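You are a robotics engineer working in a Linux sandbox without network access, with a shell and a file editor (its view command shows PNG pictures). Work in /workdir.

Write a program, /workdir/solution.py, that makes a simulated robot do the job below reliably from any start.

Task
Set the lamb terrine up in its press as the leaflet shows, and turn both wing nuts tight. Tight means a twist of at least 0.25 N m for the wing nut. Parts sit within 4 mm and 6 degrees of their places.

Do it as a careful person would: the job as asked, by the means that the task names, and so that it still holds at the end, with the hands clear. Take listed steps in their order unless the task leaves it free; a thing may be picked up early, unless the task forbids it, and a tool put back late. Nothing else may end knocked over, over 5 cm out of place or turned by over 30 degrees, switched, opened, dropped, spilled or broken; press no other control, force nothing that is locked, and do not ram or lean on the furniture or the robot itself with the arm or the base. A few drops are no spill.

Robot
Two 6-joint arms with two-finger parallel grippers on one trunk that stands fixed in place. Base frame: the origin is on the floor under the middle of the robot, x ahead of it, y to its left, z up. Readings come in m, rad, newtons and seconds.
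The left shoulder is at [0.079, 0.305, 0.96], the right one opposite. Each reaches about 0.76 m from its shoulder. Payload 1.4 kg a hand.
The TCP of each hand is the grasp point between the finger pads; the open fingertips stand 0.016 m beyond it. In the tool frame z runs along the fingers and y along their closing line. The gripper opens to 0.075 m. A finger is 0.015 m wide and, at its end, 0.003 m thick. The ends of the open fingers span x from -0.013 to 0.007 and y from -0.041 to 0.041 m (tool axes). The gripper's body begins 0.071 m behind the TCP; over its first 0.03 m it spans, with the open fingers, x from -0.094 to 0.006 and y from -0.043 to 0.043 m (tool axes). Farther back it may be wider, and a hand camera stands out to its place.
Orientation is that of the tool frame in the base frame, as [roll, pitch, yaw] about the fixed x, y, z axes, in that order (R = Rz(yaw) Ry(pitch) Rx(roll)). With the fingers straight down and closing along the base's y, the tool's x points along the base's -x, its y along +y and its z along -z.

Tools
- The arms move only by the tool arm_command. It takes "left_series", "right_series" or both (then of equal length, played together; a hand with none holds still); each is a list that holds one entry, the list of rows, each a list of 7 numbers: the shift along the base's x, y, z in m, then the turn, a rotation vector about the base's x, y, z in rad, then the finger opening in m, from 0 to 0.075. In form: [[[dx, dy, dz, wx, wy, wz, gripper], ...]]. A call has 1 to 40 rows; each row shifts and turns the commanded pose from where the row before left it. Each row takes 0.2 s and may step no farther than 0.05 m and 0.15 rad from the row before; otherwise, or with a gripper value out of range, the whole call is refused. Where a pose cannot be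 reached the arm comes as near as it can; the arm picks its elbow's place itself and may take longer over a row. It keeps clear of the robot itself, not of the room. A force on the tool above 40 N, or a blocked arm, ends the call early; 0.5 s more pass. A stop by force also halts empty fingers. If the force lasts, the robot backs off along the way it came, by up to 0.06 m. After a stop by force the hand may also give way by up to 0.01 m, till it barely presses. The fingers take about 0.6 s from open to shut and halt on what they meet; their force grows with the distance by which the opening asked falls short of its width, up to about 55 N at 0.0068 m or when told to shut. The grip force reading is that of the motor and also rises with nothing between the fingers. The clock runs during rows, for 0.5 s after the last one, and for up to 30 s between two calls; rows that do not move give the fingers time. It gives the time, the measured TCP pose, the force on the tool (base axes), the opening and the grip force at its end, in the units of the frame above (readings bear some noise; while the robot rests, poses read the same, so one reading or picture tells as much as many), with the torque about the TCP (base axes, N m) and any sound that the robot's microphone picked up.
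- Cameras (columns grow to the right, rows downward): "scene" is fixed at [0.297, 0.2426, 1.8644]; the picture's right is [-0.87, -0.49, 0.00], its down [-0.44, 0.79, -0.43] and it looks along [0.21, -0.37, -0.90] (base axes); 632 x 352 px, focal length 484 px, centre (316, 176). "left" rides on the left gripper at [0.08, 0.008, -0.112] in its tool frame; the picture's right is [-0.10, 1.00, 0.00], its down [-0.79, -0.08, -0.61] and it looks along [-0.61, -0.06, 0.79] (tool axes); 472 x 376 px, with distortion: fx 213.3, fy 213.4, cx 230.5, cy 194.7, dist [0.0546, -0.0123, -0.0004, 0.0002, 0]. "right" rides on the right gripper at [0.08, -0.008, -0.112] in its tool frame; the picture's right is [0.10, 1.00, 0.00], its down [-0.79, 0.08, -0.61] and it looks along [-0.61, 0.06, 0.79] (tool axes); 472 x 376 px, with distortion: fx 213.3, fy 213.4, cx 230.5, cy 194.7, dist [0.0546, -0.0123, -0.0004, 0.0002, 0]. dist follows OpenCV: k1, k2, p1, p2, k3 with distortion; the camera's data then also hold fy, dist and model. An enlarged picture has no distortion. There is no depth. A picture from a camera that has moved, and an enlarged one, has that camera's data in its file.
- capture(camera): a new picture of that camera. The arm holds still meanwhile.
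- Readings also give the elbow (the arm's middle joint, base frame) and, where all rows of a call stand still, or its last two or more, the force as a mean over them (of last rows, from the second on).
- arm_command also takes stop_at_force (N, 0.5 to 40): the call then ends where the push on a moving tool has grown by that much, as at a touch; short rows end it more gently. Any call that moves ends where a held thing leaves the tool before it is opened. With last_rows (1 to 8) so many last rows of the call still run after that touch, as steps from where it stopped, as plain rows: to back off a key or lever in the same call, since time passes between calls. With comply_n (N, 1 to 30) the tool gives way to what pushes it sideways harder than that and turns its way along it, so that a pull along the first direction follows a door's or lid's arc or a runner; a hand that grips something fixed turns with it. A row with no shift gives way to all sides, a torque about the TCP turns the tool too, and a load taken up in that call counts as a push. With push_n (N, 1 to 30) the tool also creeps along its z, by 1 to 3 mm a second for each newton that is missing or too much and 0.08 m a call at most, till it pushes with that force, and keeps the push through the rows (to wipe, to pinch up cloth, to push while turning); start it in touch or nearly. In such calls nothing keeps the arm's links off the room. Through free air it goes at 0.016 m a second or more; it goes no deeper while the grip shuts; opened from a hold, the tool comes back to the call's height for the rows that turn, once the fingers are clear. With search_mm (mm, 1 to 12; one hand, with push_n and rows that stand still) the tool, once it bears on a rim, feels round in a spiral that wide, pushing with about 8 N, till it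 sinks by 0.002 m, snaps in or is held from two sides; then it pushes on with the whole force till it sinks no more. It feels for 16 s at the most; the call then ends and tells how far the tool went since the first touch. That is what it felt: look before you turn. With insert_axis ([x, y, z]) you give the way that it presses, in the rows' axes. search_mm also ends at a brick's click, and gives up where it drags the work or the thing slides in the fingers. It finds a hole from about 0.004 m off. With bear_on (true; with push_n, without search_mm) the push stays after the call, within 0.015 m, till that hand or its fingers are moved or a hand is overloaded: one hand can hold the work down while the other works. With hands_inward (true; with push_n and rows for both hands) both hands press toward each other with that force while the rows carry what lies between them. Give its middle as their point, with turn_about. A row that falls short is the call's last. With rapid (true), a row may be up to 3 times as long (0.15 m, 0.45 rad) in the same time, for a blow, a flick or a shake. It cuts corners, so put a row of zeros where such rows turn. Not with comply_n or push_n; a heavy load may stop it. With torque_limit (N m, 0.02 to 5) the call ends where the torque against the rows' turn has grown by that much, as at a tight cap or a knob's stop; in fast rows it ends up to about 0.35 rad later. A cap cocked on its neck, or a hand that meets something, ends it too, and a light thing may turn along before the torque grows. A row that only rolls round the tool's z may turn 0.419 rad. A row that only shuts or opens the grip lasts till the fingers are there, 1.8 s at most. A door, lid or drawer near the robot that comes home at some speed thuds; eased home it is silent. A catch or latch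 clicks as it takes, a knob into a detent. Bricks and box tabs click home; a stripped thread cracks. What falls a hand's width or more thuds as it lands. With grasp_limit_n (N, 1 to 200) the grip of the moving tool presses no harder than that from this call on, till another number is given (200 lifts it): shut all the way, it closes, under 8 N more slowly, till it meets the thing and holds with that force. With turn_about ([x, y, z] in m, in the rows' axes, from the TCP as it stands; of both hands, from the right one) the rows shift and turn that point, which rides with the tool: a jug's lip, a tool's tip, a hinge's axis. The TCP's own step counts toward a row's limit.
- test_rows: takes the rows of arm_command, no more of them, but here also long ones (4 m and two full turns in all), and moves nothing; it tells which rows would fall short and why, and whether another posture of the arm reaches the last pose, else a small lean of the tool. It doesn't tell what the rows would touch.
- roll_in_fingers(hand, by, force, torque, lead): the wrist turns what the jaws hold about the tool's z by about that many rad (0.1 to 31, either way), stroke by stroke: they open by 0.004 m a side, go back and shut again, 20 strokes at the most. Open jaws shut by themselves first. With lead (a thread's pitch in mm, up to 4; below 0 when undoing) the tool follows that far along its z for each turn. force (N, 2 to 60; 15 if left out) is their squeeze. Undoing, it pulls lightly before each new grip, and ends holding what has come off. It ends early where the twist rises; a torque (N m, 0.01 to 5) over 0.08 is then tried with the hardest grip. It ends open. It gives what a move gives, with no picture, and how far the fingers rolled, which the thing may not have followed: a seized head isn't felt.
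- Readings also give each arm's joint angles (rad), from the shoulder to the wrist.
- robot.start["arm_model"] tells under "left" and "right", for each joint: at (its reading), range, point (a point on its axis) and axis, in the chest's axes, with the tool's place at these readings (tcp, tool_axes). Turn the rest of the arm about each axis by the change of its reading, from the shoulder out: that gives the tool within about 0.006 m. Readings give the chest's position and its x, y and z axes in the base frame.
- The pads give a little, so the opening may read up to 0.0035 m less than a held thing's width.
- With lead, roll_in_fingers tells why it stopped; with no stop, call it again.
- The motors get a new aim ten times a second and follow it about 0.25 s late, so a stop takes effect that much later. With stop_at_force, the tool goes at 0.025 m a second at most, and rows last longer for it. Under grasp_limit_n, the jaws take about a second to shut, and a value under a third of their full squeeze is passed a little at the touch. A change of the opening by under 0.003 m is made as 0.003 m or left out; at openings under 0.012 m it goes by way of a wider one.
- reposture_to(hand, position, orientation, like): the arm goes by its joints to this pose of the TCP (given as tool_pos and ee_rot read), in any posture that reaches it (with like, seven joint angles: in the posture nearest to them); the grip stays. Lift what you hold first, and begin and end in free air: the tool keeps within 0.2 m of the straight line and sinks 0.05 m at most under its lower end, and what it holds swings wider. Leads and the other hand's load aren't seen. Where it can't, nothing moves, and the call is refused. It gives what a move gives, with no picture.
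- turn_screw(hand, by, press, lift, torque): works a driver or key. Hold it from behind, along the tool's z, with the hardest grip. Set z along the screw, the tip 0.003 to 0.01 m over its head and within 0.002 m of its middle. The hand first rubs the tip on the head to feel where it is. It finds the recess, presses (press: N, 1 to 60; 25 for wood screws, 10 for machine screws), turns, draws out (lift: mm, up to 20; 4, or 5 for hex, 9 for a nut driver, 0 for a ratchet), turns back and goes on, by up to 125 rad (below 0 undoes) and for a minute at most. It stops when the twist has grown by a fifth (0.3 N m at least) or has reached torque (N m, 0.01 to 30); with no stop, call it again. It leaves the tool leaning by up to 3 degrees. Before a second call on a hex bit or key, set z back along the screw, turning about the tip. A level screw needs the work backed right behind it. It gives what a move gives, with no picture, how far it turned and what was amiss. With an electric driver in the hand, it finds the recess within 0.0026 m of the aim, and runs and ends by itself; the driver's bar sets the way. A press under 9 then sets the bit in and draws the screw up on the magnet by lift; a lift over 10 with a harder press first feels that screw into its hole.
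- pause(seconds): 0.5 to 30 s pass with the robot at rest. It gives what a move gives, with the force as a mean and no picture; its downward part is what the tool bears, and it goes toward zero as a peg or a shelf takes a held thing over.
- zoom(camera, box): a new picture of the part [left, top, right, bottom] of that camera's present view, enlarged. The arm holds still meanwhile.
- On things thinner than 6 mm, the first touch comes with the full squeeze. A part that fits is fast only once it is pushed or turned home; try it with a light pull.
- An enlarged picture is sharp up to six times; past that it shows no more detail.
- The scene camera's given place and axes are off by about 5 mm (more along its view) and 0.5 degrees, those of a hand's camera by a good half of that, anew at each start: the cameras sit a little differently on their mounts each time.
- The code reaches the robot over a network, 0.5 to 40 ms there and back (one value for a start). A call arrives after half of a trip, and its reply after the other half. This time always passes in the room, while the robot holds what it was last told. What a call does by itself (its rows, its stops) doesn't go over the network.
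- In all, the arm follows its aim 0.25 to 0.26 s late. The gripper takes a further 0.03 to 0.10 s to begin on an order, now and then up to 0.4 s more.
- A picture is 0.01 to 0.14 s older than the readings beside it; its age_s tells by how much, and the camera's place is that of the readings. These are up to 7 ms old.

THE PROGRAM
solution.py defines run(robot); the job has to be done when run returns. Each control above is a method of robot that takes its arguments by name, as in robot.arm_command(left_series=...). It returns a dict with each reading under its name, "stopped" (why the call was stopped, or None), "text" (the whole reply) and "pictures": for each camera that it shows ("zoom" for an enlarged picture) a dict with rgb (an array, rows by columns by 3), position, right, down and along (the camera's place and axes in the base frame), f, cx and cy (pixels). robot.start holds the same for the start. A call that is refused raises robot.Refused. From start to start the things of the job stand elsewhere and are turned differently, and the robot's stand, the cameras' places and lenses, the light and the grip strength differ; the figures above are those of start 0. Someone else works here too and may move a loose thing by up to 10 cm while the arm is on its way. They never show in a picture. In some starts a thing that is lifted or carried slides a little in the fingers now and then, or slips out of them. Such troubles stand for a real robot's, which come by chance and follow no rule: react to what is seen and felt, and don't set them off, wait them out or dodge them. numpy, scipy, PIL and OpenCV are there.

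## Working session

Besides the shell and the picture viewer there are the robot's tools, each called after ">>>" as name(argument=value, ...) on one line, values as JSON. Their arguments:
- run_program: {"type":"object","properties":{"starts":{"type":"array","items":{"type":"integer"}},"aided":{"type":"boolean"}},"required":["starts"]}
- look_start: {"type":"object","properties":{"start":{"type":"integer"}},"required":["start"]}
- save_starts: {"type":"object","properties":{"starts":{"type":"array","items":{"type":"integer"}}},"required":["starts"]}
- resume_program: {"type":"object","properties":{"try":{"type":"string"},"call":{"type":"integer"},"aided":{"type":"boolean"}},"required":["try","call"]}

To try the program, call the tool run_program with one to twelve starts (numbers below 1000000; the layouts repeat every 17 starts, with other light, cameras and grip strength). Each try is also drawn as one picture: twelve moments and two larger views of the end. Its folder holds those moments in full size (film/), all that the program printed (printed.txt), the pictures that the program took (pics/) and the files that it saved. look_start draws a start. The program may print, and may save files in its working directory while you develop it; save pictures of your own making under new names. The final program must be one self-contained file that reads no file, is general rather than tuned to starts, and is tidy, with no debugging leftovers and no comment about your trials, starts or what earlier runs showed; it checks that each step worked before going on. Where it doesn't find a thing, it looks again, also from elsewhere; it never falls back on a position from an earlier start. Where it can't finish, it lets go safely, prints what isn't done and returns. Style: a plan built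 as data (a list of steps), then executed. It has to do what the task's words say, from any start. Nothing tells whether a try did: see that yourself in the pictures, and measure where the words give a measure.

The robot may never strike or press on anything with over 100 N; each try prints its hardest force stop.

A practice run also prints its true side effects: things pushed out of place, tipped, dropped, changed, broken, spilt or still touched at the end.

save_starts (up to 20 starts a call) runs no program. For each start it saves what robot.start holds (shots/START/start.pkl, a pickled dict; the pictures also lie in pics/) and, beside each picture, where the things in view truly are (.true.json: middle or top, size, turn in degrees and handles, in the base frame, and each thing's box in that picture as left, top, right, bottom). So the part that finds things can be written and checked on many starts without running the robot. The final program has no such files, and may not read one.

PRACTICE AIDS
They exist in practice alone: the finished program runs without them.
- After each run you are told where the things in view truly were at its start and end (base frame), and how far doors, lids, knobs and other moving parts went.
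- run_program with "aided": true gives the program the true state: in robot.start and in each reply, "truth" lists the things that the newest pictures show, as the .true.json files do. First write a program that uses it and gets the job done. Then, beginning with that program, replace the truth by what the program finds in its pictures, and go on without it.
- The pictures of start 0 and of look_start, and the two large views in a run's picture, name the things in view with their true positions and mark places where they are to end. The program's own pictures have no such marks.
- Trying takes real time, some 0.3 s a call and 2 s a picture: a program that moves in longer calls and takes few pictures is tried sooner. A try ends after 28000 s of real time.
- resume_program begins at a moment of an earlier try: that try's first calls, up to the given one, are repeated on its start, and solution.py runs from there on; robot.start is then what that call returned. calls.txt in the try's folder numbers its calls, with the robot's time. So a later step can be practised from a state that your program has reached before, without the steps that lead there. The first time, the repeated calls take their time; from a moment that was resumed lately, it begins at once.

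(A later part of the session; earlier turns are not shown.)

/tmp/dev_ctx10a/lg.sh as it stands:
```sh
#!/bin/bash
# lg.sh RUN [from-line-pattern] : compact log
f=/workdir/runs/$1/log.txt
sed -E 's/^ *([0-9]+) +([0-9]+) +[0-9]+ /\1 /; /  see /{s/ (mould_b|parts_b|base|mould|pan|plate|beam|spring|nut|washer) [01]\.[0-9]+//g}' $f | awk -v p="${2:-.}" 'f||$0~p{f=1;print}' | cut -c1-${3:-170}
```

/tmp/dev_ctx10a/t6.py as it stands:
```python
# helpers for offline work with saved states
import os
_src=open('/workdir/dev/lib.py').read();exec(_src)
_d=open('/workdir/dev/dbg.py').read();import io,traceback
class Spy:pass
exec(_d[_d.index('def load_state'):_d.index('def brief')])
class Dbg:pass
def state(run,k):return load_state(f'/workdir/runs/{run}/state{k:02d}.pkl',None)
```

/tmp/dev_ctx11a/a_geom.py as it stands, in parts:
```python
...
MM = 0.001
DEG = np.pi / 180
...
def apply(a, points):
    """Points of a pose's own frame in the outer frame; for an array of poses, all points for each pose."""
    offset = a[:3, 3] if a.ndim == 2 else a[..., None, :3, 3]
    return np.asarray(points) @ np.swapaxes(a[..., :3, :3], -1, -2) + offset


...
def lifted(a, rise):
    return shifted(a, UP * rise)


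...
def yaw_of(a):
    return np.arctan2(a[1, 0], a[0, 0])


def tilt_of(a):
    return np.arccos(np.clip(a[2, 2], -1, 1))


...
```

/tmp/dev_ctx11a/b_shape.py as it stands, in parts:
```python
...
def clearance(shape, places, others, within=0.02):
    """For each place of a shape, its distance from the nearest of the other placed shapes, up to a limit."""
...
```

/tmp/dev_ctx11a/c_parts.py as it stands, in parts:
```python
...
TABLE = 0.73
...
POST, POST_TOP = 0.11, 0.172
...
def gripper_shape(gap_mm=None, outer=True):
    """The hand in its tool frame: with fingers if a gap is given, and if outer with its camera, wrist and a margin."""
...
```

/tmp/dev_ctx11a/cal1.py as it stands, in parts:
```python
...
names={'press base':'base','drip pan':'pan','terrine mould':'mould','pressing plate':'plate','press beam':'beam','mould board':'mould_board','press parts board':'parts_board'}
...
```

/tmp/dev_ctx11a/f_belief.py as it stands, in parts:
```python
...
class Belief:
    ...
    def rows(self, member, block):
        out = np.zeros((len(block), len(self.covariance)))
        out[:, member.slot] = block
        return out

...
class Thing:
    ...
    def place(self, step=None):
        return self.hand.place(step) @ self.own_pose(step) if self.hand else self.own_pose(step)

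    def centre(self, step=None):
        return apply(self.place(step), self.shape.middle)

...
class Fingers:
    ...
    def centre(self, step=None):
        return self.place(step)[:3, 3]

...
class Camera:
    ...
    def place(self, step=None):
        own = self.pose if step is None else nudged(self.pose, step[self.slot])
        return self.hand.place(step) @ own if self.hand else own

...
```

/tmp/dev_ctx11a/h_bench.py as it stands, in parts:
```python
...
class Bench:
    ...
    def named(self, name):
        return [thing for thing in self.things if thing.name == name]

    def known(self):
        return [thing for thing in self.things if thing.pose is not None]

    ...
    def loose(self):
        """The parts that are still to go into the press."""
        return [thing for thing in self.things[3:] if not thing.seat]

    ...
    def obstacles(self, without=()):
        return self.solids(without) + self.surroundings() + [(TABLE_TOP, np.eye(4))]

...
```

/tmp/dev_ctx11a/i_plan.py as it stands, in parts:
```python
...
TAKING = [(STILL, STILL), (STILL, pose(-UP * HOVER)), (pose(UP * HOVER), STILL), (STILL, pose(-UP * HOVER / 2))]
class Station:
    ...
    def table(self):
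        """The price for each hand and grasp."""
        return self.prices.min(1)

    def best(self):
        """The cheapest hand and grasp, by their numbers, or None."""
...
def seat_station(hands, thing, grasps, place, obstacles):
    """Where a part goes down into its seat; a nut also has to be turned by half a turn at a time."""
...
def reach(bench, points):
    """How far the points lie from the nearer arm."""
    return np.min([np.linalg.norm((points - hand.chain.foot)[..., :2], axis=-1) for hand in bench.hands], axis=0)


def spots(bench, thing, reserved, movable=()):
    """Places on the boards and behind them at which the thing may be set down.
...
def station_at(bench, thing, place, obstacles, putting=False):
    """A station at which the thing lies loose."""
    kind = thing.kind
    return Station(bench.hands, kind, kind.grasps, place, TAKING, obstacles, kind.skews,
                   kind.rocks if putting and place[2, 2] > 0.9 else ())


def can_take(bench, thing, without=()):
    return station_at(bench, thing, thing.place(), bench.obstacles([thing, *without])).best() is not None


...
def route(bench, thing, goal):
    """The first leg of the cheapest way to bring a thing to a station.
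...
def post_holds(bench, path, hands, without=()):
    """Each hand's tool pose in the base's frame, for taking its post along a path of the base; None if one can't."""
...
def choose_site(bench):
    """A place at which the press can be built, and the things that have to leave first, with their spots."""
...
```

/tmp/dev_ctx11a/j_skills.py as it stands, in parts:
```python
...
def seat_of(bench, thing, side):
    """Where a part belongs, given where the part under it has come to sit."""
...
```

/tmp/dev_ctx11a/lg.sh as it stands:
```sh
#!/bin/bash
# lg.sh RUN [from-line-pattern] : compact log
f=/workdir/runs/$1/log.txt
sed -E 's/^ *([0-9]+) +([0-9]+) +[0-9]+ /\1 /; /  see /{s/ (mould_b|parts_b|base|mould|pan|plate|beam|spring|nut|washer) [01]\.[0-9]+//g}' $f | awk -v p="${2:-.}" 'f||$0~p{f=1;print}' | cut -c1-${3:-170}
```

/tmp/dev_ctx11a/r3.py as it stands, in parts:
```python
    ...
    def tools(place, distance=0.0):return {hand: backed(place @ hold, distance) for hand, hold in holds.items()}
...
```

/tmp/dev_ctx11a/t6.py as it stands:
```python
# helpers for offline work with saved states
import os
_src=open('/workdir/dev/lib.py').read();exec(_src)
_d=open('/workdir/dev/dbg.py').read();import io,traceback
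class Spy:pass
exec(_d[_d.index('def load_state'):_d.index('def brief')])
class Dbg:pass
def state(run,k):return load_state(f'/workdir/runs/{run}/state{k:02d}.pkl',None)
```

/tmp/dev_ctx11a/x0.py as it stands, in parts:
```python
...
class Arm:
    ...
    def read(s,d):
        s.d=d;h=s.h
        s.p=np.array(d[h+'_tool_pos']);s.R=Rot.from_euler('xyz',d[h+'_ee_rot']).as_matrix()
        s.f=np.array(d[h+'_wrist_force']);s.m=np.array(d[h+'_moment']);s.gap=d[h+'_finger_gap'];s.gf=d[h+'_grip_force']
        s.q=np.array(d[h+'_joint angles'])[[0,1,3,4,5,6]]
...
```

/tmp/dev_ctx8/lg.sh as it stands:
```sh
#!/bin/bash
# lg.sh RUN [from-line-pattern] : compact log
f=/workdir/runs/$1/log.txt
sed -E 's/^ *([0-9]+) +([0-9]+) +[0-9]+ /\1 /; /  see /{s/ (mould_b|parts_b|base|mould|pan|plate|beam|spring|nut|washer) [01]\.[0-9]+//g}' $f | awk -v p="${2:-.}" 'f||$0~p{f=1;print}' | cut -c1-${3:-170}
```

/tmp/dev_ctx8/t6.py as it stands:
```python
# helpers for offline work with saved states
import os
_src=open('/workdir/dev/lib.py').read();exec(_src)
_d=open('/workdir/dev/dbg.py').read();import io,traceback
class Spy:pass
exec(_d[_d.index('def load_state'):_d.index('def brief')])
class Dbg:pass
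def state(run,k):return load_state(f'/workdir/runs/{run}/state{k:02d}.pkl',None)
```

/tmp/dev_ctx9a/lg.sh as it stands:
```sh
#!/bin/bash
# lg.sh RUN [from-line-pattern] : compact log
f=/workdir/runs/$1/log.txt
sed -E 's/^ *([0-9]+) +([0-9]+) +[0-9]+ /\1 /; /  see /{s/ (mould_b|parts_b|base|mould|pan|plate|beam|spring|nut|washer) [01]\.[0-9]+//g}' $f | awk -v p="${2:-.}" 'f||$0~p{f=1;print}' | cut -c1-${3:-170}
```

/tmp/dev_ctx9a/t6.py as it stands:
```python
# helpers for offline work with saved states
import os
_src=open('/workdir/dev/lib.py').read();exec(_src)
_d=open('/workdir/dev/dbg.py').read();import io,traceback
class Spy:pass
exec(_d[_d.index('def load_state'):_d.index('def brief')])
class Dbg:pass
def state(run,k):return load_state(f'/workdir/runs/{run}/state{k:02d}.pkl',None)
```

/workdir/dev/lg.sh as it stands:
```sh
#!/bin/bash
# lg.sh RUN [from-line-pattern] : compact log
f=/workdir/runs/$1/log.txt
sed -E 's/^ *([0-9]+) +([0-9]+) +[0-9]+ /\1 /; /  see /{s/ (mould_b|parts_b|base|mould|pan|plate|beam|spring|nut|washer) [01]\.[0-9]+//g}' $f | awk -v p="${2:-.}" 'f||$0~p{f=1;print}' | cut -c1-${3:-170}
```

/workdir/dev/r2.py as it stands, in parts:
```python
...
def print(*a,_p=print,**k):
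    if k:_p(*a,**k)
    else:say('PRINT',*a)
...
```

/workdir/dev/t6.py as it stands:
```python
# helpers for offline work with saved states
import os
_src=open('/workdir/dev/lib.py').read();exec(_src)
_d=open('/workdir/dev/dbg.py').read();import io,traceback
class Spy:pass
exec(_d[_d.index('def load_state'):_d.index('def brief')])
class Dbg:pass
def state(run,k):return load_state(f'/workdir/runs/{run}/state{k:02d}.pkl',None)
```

```bash
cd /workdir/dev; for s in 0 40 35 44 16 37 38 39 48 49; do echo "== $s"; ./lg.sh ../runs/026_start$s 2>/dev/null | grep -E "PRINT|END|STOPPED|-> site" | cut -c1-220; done
```

```text
== 0
51 PRINT stand the base within reach: there is no site for the base within reach
66 PRINT stand the base within reach: there is no site for the base within reach
81 PRINT stand the base within reach: there is no site for the base within reach
81 PRINT Not done: stand the base within reach; set the drip pan on the base; set the mould in the pan; lay the pressing plate on the terrine; lay the beam over the posts
== 40
50    -> site [450 41 740 t0 y90] [('mould', '[457 244 740 t0 y0]'), ('plate', '[607 44 740 t0 y0]')]
119 PRINT stand the base within reach: row 1 steps farther than a row can; nothing moved
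137    -> site [453 25 740 t0 y90] []
342 PRINT lay the beam over the posts: there is no way to bring the beam to its place
358 PRINT lay the beam over the posts: there is no way to bring the beam to its place
372 PRINT lay the beam over the posts: there is no way to bring the beam to its place
372 PRINT Not done: lay the beam over the posts; put the first spring on; put the second spring on; put the first washer on; put the second washer on; start the first win
== 35
49    -> site [377 83 740 t0 y91] [('mould', '[581 -265 730 t0 y90]'), ('pan', '[506 123 740 t0 y90]'), ('plate', '[356 -140 740 t0 y45]')]
705 PRINT start the second wing nut: there is no way to bring the nut to its place
723 PRINT start the second wing nut: there is no way to bring the nut to its place
741 PRINT start the second wing nut: there is no way to bring the nut to its place
741 PRINT Not done: start the second wing nut; run the wing nuts down; turn both wing nuts tight
== 44
49    -> site [375 132 740 t0 y90] [('mould', '[617 -274 730 t0 y0]'), ('pan', '[504 163 740 t0 y90]'), ('plate', '[617 -199 730 t0 y0]'), ('nut', '[354 -89 747 t90 y0]')
123 PRINT stand the base within reach: there is no clear way for the hand
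138    -> site [374 131 740 t0 y90] [('nut', '[353 -90 747 t90 y0]')]
530 PRINT put the second spring on: the spring doesn't sit in its place
568 PRINT put the second spring on: the spring isn't where it was
607 PRINT put the second spring on: the spring isn't where it was
607 PRINT Not done: put the second spring on; put the first washer on; put the second washer on; start the first wing nut; start the second wing nut; run the wing nuts do
== 16
93    -> site [434 223 740 t0 y90] [('mould', '[328 300 740 t0 y90]'), ('pan', '[628 313 730 t0 y0]'), ('plate', '[478 -137 740 t0 y90]'), ('spring', '[353 -137 739 t0 y0
1086 STOPPED stopped in row 18 (left hand): the torque grew by the amount asked; the commanded pose is now the measured one
1098 STOPPED stopped in row 15 (left hand): the torque grew by the amount asked; the commanded pose is now the measured one
1112 STOPPED stopped in row 3 (left hand): the torque grew by the amount asked; the commanded pose is now the measured one
1126 STOPPED stopped in row 3 (left hand): the torque grew by the amount asked; the commanded pose is now the measured one
== 37
51    -> site [321 186 740 t0 y89] [('mould', '[287 -170 740 t0 y90]'), ('pan', '[575 255 730 t0 y0]'), ('plate', '[437 205 740 t0 y90]')]
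1022 STOPPED stopped in row 13 (left hand): the torque grew by the amount asked; the commanded pose is now the measured one
1036 STOPPED stopped in row 3 (left hand): the torque grew by the amount asked; the commanded pose is now the measured one
1050 STOPPED stopped in row 9 (left hand): the torque grew by the amount asked; the commanded pose is now the measured one
1064 STOPPED stopped in row 3 (left hand): the torque grew by the amount asked; the commanded pose is now the measured one
1080 STOPPED stopped in row 3 (left hand): the torque grew by the amount asked; the commanded pose is now the measured one
== 38
50    -> site [370 29 740 t0 y89] [('mould', '[349 -214 740 t0 y112]'), ('pan', '[499 61 740 t0 y90]'), ('plate', '[599 -389 730 t0 y0]')]
1108 STOPPED stopped in row 16 (left hand): the torque grew by the amount asked; the commanded pose is now the measured one
1121 STOPPED stopped in row 3 (left hand): the torque grew by the amount asked; the commanded pose is now the measured one
1137 STOPPED stopped in row 6 (right hand): the torque grew by the amount asked; the commanded pose is now the measured one
== 39
50    -> site [395 119 740 t0 y87] [('pan', '[540 146 730 t0 y90]'), ('plate', '[302 -179 740 t0 y90]')]
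201 STOPPED stopped in row 8 (left hand): the held thing left the tool; the commanded pose is now the measured one
201 PRINT set the mould in the pan: a move was stopped: stopped in row 8 (left hand): the held thing left the tool; the commanded pose is now the measured one
1004 STOPPED stopped in row 22 (left hand): the torque grew by the amount asked; the commanded pose is now the measured one
1018 STOPPED stopped in row 21 (left hand): the torque grew by the amount asked; the commanded pose is now the measured one
1031 STOPPED stopped in row 3 (left hand): the torque grew by the amount asked; the commanded pose is now the measured one
1044 STOPPED stopped in row 3 (left hand): the torque grew by the amount asked; the commanded pose is now the measured one
1059 STOPPED stopped in row 3 (left hand): the torque grew by the amount asked; the commanded pose is now the measured one
== 48
50    -> site [395 189 740 t0 y90] [('nut', '[398 -204 740 t0 y60]'), ('mould', '[398 -79 740 t0 y90]'), ('plate', '[548 96 740 t0 y0]')]
346 PRINT lay the pressing plate on the terrine: the plate doesn't sit in its place
1114 STOPPED stopped in row 17 (left hand): the torque grew by the amount asked; the commanded pose is now the measured one
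1126 STOPPED stopped in row 17 (left hand): the torque grew by the amount asked; the commanded pose is now the measured one
1141 STOPPED stopped in row 3 (left hand): the torque grew by the amount asked; the commanded pose is now the measured one
1156 STOPPED stopped in row 3 (left hand): the torque grew by the amount asked; the commanded pose is now the measured one
== 49
49    -> site [424 27 740 t0 y92] [('nut', '[382 -371 740 t0 y90]'), ('mould', '[382 -246 740 t0 y90]'), ('plate', '[532 -58 740 t0 y90]')]
161 PRINT stand the base within reach: the base doesn't stand well
174    -> site [399 33 740 t0 y92] []
1055 STOPPED stopped in row 17 (right hand): the torque grew by the amount asked; the commanded pose is now the measured one
1071 STOPPED stopped in row 13 (left hand): the torque grew by the amount asked; the commanded pose is now the measured one
1086 STOPPED stopped in row 3 (right hand): the torque grew by the amount asked; the commanded pose is now the measured one
1102 STOPPED stopped in row 4 (left hand): the torque grew by the amount asked; the commanded pose is now the measured one
1116 STOPPED stopped in row 3 (right hand): the torque grew by the amount asked; the commanded pose is now the measured one
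```

```bash
cd /workdir/dev; export OMP_NUM_THREADS=1 OPENBLAS_NUM_THREADS=1
cat > t8.py <<'E'
exec(open('/workdir/dev/t6.py').read())
def why(b,t):
    obs=b.obstacles([t]);names=[o.name for o in b.known() if o is not t]+['platform','left','right','behind','table']
    st=station_at(b,t,t.place(),[]);print(t.name,(t.centre()*1e3).round(),'reach',reach(b,t.centre()).round(3),'n reachable',np.isfinite(st.table()).sum(1),'can_take',can_take(b,t))
    for k,n in enumerate(names):
        if not can_take(b,t) and station_at(b,t,t.place(),obs[:k]+obs[k+1:]).best():print('   free without',n)
b=state('026_start35',99)[0]
for t in b.named('nut'):
    if not t.seat:why(b,t)
b=state('026_start40',99)[0];t=b.named('beam')[0];why(b,t)
goal=seat_station(b.hands,t,t.kind.grasps,seat_of(b,t,0),b.obstacles([t]));print(goal.best(),b.base.place()[:3,3],tilt_of(b.base.place())/DEG,np.isfinite(goal.table()).sum(1))
print(len(spots(b,t,[])),[(round(p,1),(q[:3,3]*1e3).round().tolist(),round(yaw_of(q)/DEG)) for p,q,_ in spots(b,t,[])][:30])
E
python t8.py; ./lg.sh ../runs/026_start44 2>/dev/null | grep -n "" | sed -n '/put the second spring on False/,/put the second spring on 2/p' | cut -c1-260 | head -90
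```

```text
nut [ 410. -348.  748.] reach 0.353 n reachable [ 0 88] can_take True
beam [ 604. -166.  748.] reach 0.56 n reachable [  0 108] can_take False
   free without parts board
(np.int64(0), np.int64(8)) [0.455 0.027 0.738] 2.736115282627676 [78 42]
44 [(np.float64(0.0), [484.0, 205.0, 740.0], 0), (np.float64(0.0), [522.0, 230.0, 740.0], 0), (np.float64(0.1), [522.0, 205.0, 740.0], 158), (np.float64(0.2), [559.0, 205.0, 740.0], 0), (np.float64(0.2), [572.0, 193.0, 740.0], 158), (np.float64(0.3), [559.0, 130.0, 740.0], 90), (np.float64(0.3), [597.0, 230.0, 740.0], 0), (np.float64(0.3), [547.0, 180.0, 740.0], 135), (np.float64(0.4), [584.0, 143.0, 740.0], 112), (np.float64(0.4), [597.0, 155.0, 740.0], 135), (np.float64(0.4), [572.0, 80.0, 740.0], 90), (np.float64(0.6), [597.0, -182.0, 740.0], 90), (np.float64(0.6), [597.0, 143.0, 740.0], 68), (np.float64(0.6), [597.0, -132.0, 740.0], 90), (np.float64(0.7), [597.0, -145.0, 740.0], 112), (np.float64(0.7), [584.0, 93.0, 740.0], 112), (np.float64(0.7), [609.0, 130.0, 740.0], 90), (np.float64(0.9), [609.0, 93.0, 740.0], 68), (np.float64(0.9), [597.0, -95.0, 740.0], 112), (np.float64(0.9), [622.0, 118.0, 740.0], 112), (np.float64(1.0), [597.0, -82.0, 740.0], 90), (np.float64(1.3), [597.0, -32.0, 740.0], 90), (np.float64(1.4), [597.0, 18.0, 740.0], 90), (np.float64(1.4), [634.0, 93.0, 740.0], 90), (np.float64(1.8), [609.0, 5.0, 740.0], 68), (np.float64(1.9), [684.0, -182.0, 730.0], 90), (np.float64(2.5), [722.0, -170.0, 730.0], 68), (np.float64(2.5), [722.0, 155.0, 730.0], 68), (np.float64(2.6), [722.0, -195.0, 730.0], 112), (np.float64(2.6), [722.0, 205.0, 730.0], 68)]
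292:464 STEP put the second spring on False
293:464   misfit spring 174.0
294:464 take spring
295:464 inspect spring
296:469   see 121 right f1278 z1.7 *spring 0.71(1 2 1|89/90)
297:471   see 122 right f1279 z0.4 *spring 0.69(-2 -1 4|70/90)
298:475   see 123 left f1279 z1.0 *spring 0.25(-2 -1 4|70/90)
299:477   see 124 left f1231 z1.1 *spring 0.86(2 -1 0|90/90)
300:477   crossing [array([-0.93,  0.11,  0.34]), array([-0.81,  0.58,  0.  ])] rays 87 [ 0.85 -0.53  0.01]
301:477 route spring
302:477    -> right lean 10 w18 [538 -36 749 t170 y-32] to [377 20 867 t0 y89]
303:482   see 125 right f1278 z1.3 *spring 0.76(0 1 0|90/90)
304:484   see 126 right f1230 z0.8 *spring 0.74(0 1 0|90/90)
305:485   settle -2.1 0.3 5.6 a0.8 > 1x > -0.5 -0.2 -1.5 a0.3
306:487   see 127 right f1118 z1.6 *spring 0.70(0 0 -0|90/90)
307:491   settle -2.2 0.6 -0.9 a0.6 > 4x > -1.7 -1.3 -0.8 a0.5
308:492   shut [17.7]
309:494   see 128 right f1060 z1.2 *spring 0.70(-1 1 -1|90/90)
310:494 insert spring -1
311:496 RESYNC right [  1.  11.   8. -25.  -1.  -3.] moved [-2. -0.  0. -0.  1.  1.] 
312:497   settle 0.6 -1.1 2.8 a0.2 > 0x > 0.6 -1.1 2.8 a0.2
313:498   see 129 right f354 z1.5 *base 0.77(-0 2 -1|0/0)
314:499   see 130 right f1001 z1.2 *spring 0.66(3 1 0|179/179)
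315:501   see 131 right f734 z1.2 *spring 0.68(3 1 1|179/179)
316:502   settle 1.7 0.4 3.1 a0.6 > 1x > 1.0 -0.4 -0.3 a0.2
317:504   see 132 right f859 z1.1 *spring 0.69(4 1 1|180/178)
318:508   settle 0.3 -0.4 1.4 a0.4 > 4x > -0.0 0.2 0.0 a0.1
319:512   rub True 1 50.6(1,-0) 43.7(2,5)
320:514   rub True 1 47.2(4,3) 39.2(-6,9)
321:516   rub True 1 40.8(-5,9) 29.4(-8,20)
322:516   feel_in True 20 49.0(0,0) 49.3(0,-0) 50.4(1,-1) 50.6(1,-0) 43.7(2,5) 47.2(4,3) 47.2(4,3) 39.2(-6,9) 40.8(-5,9) 29.4(-8,20) 29.4(-8,20)
323:517   see 133 right f1042 z0.8 *spring 0.66(4 2 2|178/176)
324:522   slide_down True 6 31.0(-8,20) 25.8(-8,19) 21.1(-9,19) 17.0(-8,19) 13.1(-9,19) 8.9(-9,19)
325:524   slide_down True 3 8.9(-9,19) 2.5(-9,19) 0.4(-7,18)
326:525   bear -0.1 dz [-0.4]
327:525 let_go right
328:526 TEXT ['heard: thud, thud']
329:528   see 134 right f1284 z1.2 *spring 0.10(-2 -216 -1|180/0)
330:530 PRINT put the second spring on: the spring doesn't sit in its place
331:530 STATE 8 call 530
332:530 STEP put the second spring on 1
333:530 free left
334:531 free right
335:534 RESYNC right [-27. -10.   0.  -0.   9.  24.] moved [ 0. -0.  0.  1.  1.  1.] 
336:546   see 135 scene f1340 z5.6
337:546   see 136 scene f1340 z3.6
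338:546   misfit spring 245.1
339:546 take spring
340:546 inspect spring
341:549   see 137 left f981 z1.2 *spring 0.09(38 26 -104|48/0)
342:552   see 138 left f1301 z0.9
343:556   see 139 left f1285 z1.4 *spring 0.07(-56 119 -137|55/0)
344:561   see 140 left f1303 z1.2 *spring 0.05(-56 119 -137|55/0)
345:566   see 141 left f1301 z1.2 *spring 0.07(-56 119 -137|55/0)
346:568 PRINT put the second spring on: the spring isn't where it was
347:568 STATE 9 call 568
348:568 STEP put the second spring on 2
```

View /workdir/runs/026_start35/film.png

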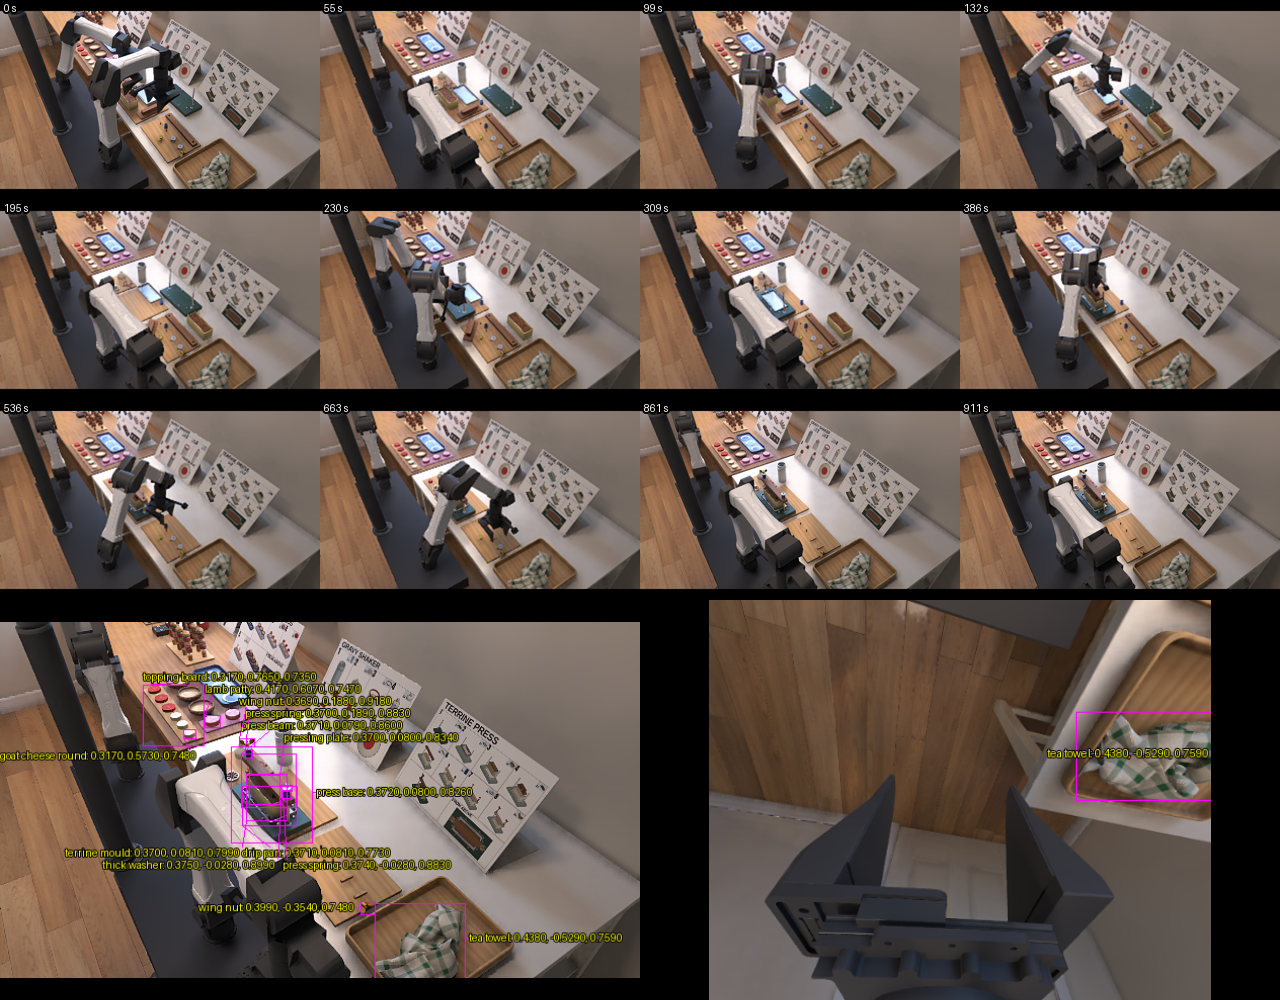

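```bash
cd /workdir/dev; export OMP_NUM_THREADS=1 OPENBLAS_NUM_THREADS=1
cat > t8.py <<'E'
exec(open('/workdir/dev/t6.py').read())
def lean(T):return np.degrees(np.arccos(-T[2,2]))
def detail(b,t,n=12):
    obs=b.obstacles([t]);names=[o.name for o in b.known() if o is not t]+['platform','left','right','behind','table']
    st=station_at(b,t,t.place(),[]);rows=[]
    for h,g in zip(*np.nonzero(np.isfinite(st.table()))):
        G=t.kind.grasps[g]
        for v in np.flatnonzero(np.isfinite(st.prices[h,:,g])):
            T=st.tools[v,g];tools=np.array([o@T@i for o,i in TAKING]);sh=gripper_shape(round(G.opening/MM))
            gaps=[clearance(sh,tools,[o],0.02).min() for o in obs];rows.append((min(gaps),names[np.argmin(gaps)],lean(T),G.point*1e3,G.width,st.prices[h,v,g],g,v,T[:3,0].round(1)))
    for r in sorted(rows,key=lambda r:-r[0])[:n]:print('  %.1f %s lean %.0f'%(r[0]*1e3,r[1],r[2]),*r[3:])
b=state('026_start35',99)[0];t=[t for t in b.named('nut') if not t.seat][0];print(t.place()[:3].round(3),t.merit,t.inspected);detail(b,t,8)
goal=seat_station(b.hands,t,t.kind.grasps,seat_of(b,t,-1),b.obstacles([t]));print('goal',goal.best(),np.isfinite(goal.table()).sum(1),b.base.place()[:3,3])
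try:print(route(b,t,goal)[3].place[:3,3])
except Trouble as e:print(e)
b=state('026_start40',99)[0];t=b.named('beam')[0];print(t.place()[:3].round(3),b.boards[1].place()[:3].round(3));detail(b,t)
E
python t8.py;  ./lg.sh ../runs/026_start35 2>/dev/null | sed -n '/start the second wing nut False/,$p' | cut -c1-200 | head -30
```

```text
[[ 0.982  0.006  0.189  0.408]
 [ 0.189  0.028 -0.982 -0.338]
 [-0.011  1.     0.027  0.747]] 1.0 True
  10.6 parts board lean 2 [0.  5.  5.3] 0.0105 0.3511757065550658 123 0 [-1.  -0.2  0. ]
  10.6 parts board lean 2 [ 0.  -5.   5.3] 0.0105 0.3511757065550658 151 3 [-1.  -0.2  0. ]
  10.1 parts board lean 4 [0.  5.  5.3] 0.0105 0.7006606627684021 123 2 [-1.  -0.2  0. ]
  10.1 parts board lean 4 [ 0.  -5.   5.3] 0.0105 0.7006606627684021 151 5 [-1.  -0.2  0. ]
  9.7 parts board lean 11 [0.  5.  5.3] 0.0105 0.3573141242081868 119 0 [-1.  -0.2  0.2]
  9.7 parts board lean 11 [ 0.  -5.   5.3] 0.0105 0.3573141242081868 147 3 [-1.  -0.2  0.2]
  9.7 parts board lean 9 [0.  5.  5.3] 0.0105 0.34882548293748444 127 0 [-1.  -0.2 -0.2]
  9.7 parts board lean 9 [ 0.  -5.   5.3] 0.0105 0.34882548293748444 155 3 [-1.  -0.2 -0.2]
goal None [0 0] [0.375 0.087 0.74 ]
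there is no way to bring the nut to its place
[[-0.081 -0.997 -0.001  0.604]
 [ 0.997 -0.081 -0.002 -0.166]
 [ 0.002 -0.001  1.     0.74 ]] [[ 0.997 -0.08  -0.001  0.536]
 [ 0.08   0.997  0.    -0.171]
 [ 0.001 -0.001  1.     0.73 ]]
  0.9 parts board lean 10 [30.  0.  9.] 0.03 1.8548988418262593 53 4 [-0.1  1.   0. ]
  0.8 parts board lean 10 [0. 0. 9.] 0.03 1.707099550538386 18 11 [-0.1  1.   0. ]
  0.8 parts board lean 10 [0. 0. 9.] 0.03 1.707099550538386 19 4 [-0.1  1.   0. ]
  0.7 parts board lean 10 [30.  0.  9.] 0.03 1.6473053173339367 52 11 [-0.1  1.   0. ]
  0.7 parts board lean 10 [55.  0.  9.] 0.03 1.6449665720160702 88 11 [-0.1  1.   0. ]
  0.7 parts board lean 10 [55.  0.  9.] 0.03 1.845562776899448 89 10 [ 0.1 -1.  -0. ]
  0.2 parts board lean 14 [55.  0.  9.] 0.03 1.6964097776713825 85 4 [-0.1  1.   0.2]
  0.2 parts board lean 14 [30.  0.  9.] 0.03 1.6231777032098056 49 4 [-0.1  1.   0.2]
  0.1 parts board lean 14 [0. 0. 9.] 0.03 1.59200033840321 15 4 [-0.1  1.   0.2]
  0.1 parts board lean 14 [0. 0. 9.] 0.03 1.59200033840321 22 11 [-0.1  1.   0.2]
  0.0 parts board lean 14 [30.  0.  9.] 0.03 1.6126656948310791 56 11 [-0.1  1.   0.2]
  -0.0 parts board lean 14 [55.  0.  9.] 0.03 1.6768771483288727 92 11 [-0.1  1.   0.2]
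699 STEP start the second wing nut False
699   misfit nut 326.7
699 take nut
699 inspect nut
704   see 162 right f1279 z1.1 *nut 0.85(10 4 -0|88/90)
705 route nut
705 PRINT start the second wing nut: there is no way to bring the nut to its place
705 STATE 11 call 705
705 STEP start the second wing nut 1
705 free left
706 free right
719   see 163 scene f1934 z5.7
719   see 164 scene f1934 z4.2
719   misfit nut 326.6
719 take nut
719 inspect nut
722   see 165 right f1296 z1.1 *nut 0.85(11 5 -0|88/90)
723 route nut
723 PRINT start the second wing nut: there is no way to bring the nut to its place
723 STATE 12 call 723
723 STEP start the second wing nut 2
723 free left
724 free right
737   see 166 scene f1934 z3.8
737   see 167 scene f1934 z3.6
737   misfit nut 326.6
737 take nut
737 inspect nut
740   see 168 right f1278 z1.3 *nut 0.85(11 6 -0|88/90)
741 route nut
```

```bash
cd /workdir/dev; export OMP_NUM_THREADS=1 OPENBLAS_NUM_THREADS=1
cat > t8.py <<'E'
exec(open('/workdir/dev/t6.py').read())
def lean(T):return np.degrees(np.arccos(-T[2,2]))
b=state('026_start35',99)[0];t=[t for t in b.named('nut') if not t.seat][0]
for o in b.things:print(o.name,(o.centre()*1e3).round(1),o.seat,round(tilt_of(o.place())/DEG,1),round(yaw_of(o.place())/DEG))
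obs=b.obstacles([t]);names=[o.name for o in b.known() if o is not t]+['platform','left','right','behind','table']
g=seat_station(b.hands,t,t.kind.grasps,seat_of(b,t,-1),[]);print(np.isfinite(g.table()).sum(1),g.best(),g.place[:3,3],reach(b,g.place[:3,3]))
for k,n in enumerate(names):
    if seat_station(b.hands,t,t.kind.grasps,seat_of(b,t,-1),obs[:k]+obs[k+1:]).best():print('free without',n)
b=state('026_start0',1)[0];s0=b.base.place();print(s0[:3,3],yaw_of(s0)/DEG,[reach(b,apply(s0,(x,0,0))) for x in(POST,-POST)],[np.linalg.norm((apply(s0,[(POST,0,0),(-POST,0,0)])-h.chain.foot)[:,:2],axis=1) for h in b.hands])
ph=post_holds(b,np.array([s0,lifted(s0,.1),s0]),b.hands,b.loose());print(ph and [lean(s0@h) for h in ph.values()])
print(post_holds(b,np.array([s0,lifted(s0,.1),s0]),b.hands))
def tr(n,fmt):
    f=globals()[n]
    def g(*a,**k):
        r=f(*a,**k);print('   ',n,fmt(a,r),flush=True);return r
    globals()[n]=g
tr('plan_carry',lambda a,r:(a[1][:2,3].round(3),[t.name for t in a[2]] if len(a)>2 else '',r and round(r[0][1][2,3]-TABLE,3)))
tr('within_reach',lambda a,r:r)
tr('plan_parking',lambda a,r:([t.name for t in a[2]],len(a[4]) if len(a)>4 else 0,r is not None))
try:choose_site(b)
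except Trouble as e:print(e)
E
python t8.py
```

```text
mould board [414.3  87.8 735.2] None 0.1 2
parts board [ 421.2 -214.4  742.5] None 0.0 0
base [374.9  87.  826. ] None 0.2 92
mould [373.2  87.6 800. ] (0,) 0.1 92
pan [373.5  87.9 772.7] (0,) 0.2 -88
plate [373.   87.3 834.2] (0,) 0.3 92
beam [374.5  87.3 859.7] (0,) 0.1 92
spring [371.1 197.  883.2] (1,) 0.1 62
spring [379.  -21.2 884.3] (-1,) 0.2 14
nut [ 410.1 -348.2  747.6] None 88.5 11
nut [370.5 196.7 917.6] (1,) 0.3 -26
washer [379.5 -22.  900. ] (-1,) 1.5 -103
washer [370.6 195.9 899.1] (1,) 0.8 32
[0 0] None [ 0.38  -0.023  0.901] 0.4232779847122927
[ 0.745 -0.087  0.73 ] 83.96384592320136 [np.float64(0.7500895437632983), np.float64(0.6815859519196537)] [array([0.75 , 0.837]), array([0.768, 0.682])]
[np.float64(84.96829793498706), np.float64(80.00452352021895)]
{<__main__.Hand object at 0x7f3547c9f750>: array([[ 0.015,  0.985, -0.173,  0.11 ],
       [ 0.086, -0.174, -0.981,  0.   ],
       [-0.996, -0.   , -0.087,  0.121],
       [ 0.   ,  0.   ,  0.   ,  1.   ]]), <__main__.Hand object at 0x7f3547c9b230>: array([[-0.045,  0.985,  0.168, -0.11 ],
       [ 0.255,  0.174, -0.951,  0.001],
       [-0.966, -0.   , -0.259,  0.121],
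       [ 0.   ,  0.   ,  0.   ,  1.   ]])}
    plan_carry (array([0.441, 0.014]), ['mould', 'plate', 'nut'], None)
    plan_carry (array([0.441, 0.03 ]), ['mould', 'plate', 'nut'], None)
    plan_carry (array([0.481, 0.03 ]), ['mould', 'pan', 'plate'], None)
    plan_carry (array([0.477, 0.022]), ['mould', 'pan', 'plate', 'nut'], None)
    plan_carry (array([ 0.449, -0.05 ]), ['mould', 'plate', 'nut'], None)
    plan_carry (array([0.493, 0.022]), ['mould', 'pan', 'plate', 'nut'], None)
    plan_carry (array([ 0.445, -0.042]), ['mould', 'plate', 'nut'], None)
    plan_carry (array([0.449, 0.038]), ['mould', 'plate'], None)
    plan_carry (array([0.489, 0.014]), ['mould', 'pan', 'plate', 'nut'], None)
    plan_carry (array([0.453, 0.03 ]), ['mould', 'plate', 'nut'], None)
    plan_carry (array([0.453, 0.014]), ['mould', 'plate', 'nut'], None)
    plan_carry (array([ 0.445, -0.058]), ['mould', 'plate', 'nut'], None)
    plan_carry (array([0.449, 0.014]), ['mould', 'plate', 'nut'], None)
    plan_carry (array([0.449, 0.03 ]), ['mould', 'plate', 'nut'], None)
    plan_carry (array([0.449, 0.022]), ['mould', 'plate', 'nut'], None)
    plan_carry (array([ 0.457, -0.042]), ['mould', 'plate', 'nut'], None)
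    plan_carry (array([ 0.445, -0.138]), ['mould', 'plate', 'spring', 'nut'], None)
    plan_carry (array([ 0.445, -0.162]), ['mould', 'plate', 'spring', 'nut'], None)
    plan_carry (array([0.461, 0.038]), ['mould', 'pan', 'plate'], None)
    plan_carry (array([ 0.445, -0.074]), ['mould', 'plate', 'spring', 'nut'], None)
    plan_carry (array([ 0.461, -0.05 ]), ['mould', 'plate', 'nut'], None)
    plan_carry (array([0.465, 0.03 ]), ['mould', 'pan', 'plate', 'nut'], None)
    plan_carry (array([0.465, 0.014]), ['mould', 'pan', 'plate', 'nut'], None)
    plan_carry (array([0.461, 0.03 ]), ['mould', 'pan', 'plate', 'nut'], None)
    plan_carry (array([0.461, 0.014]), ['mould', 'pan', 'plate', 'nut'], None)
there is no site for the base within reach
```

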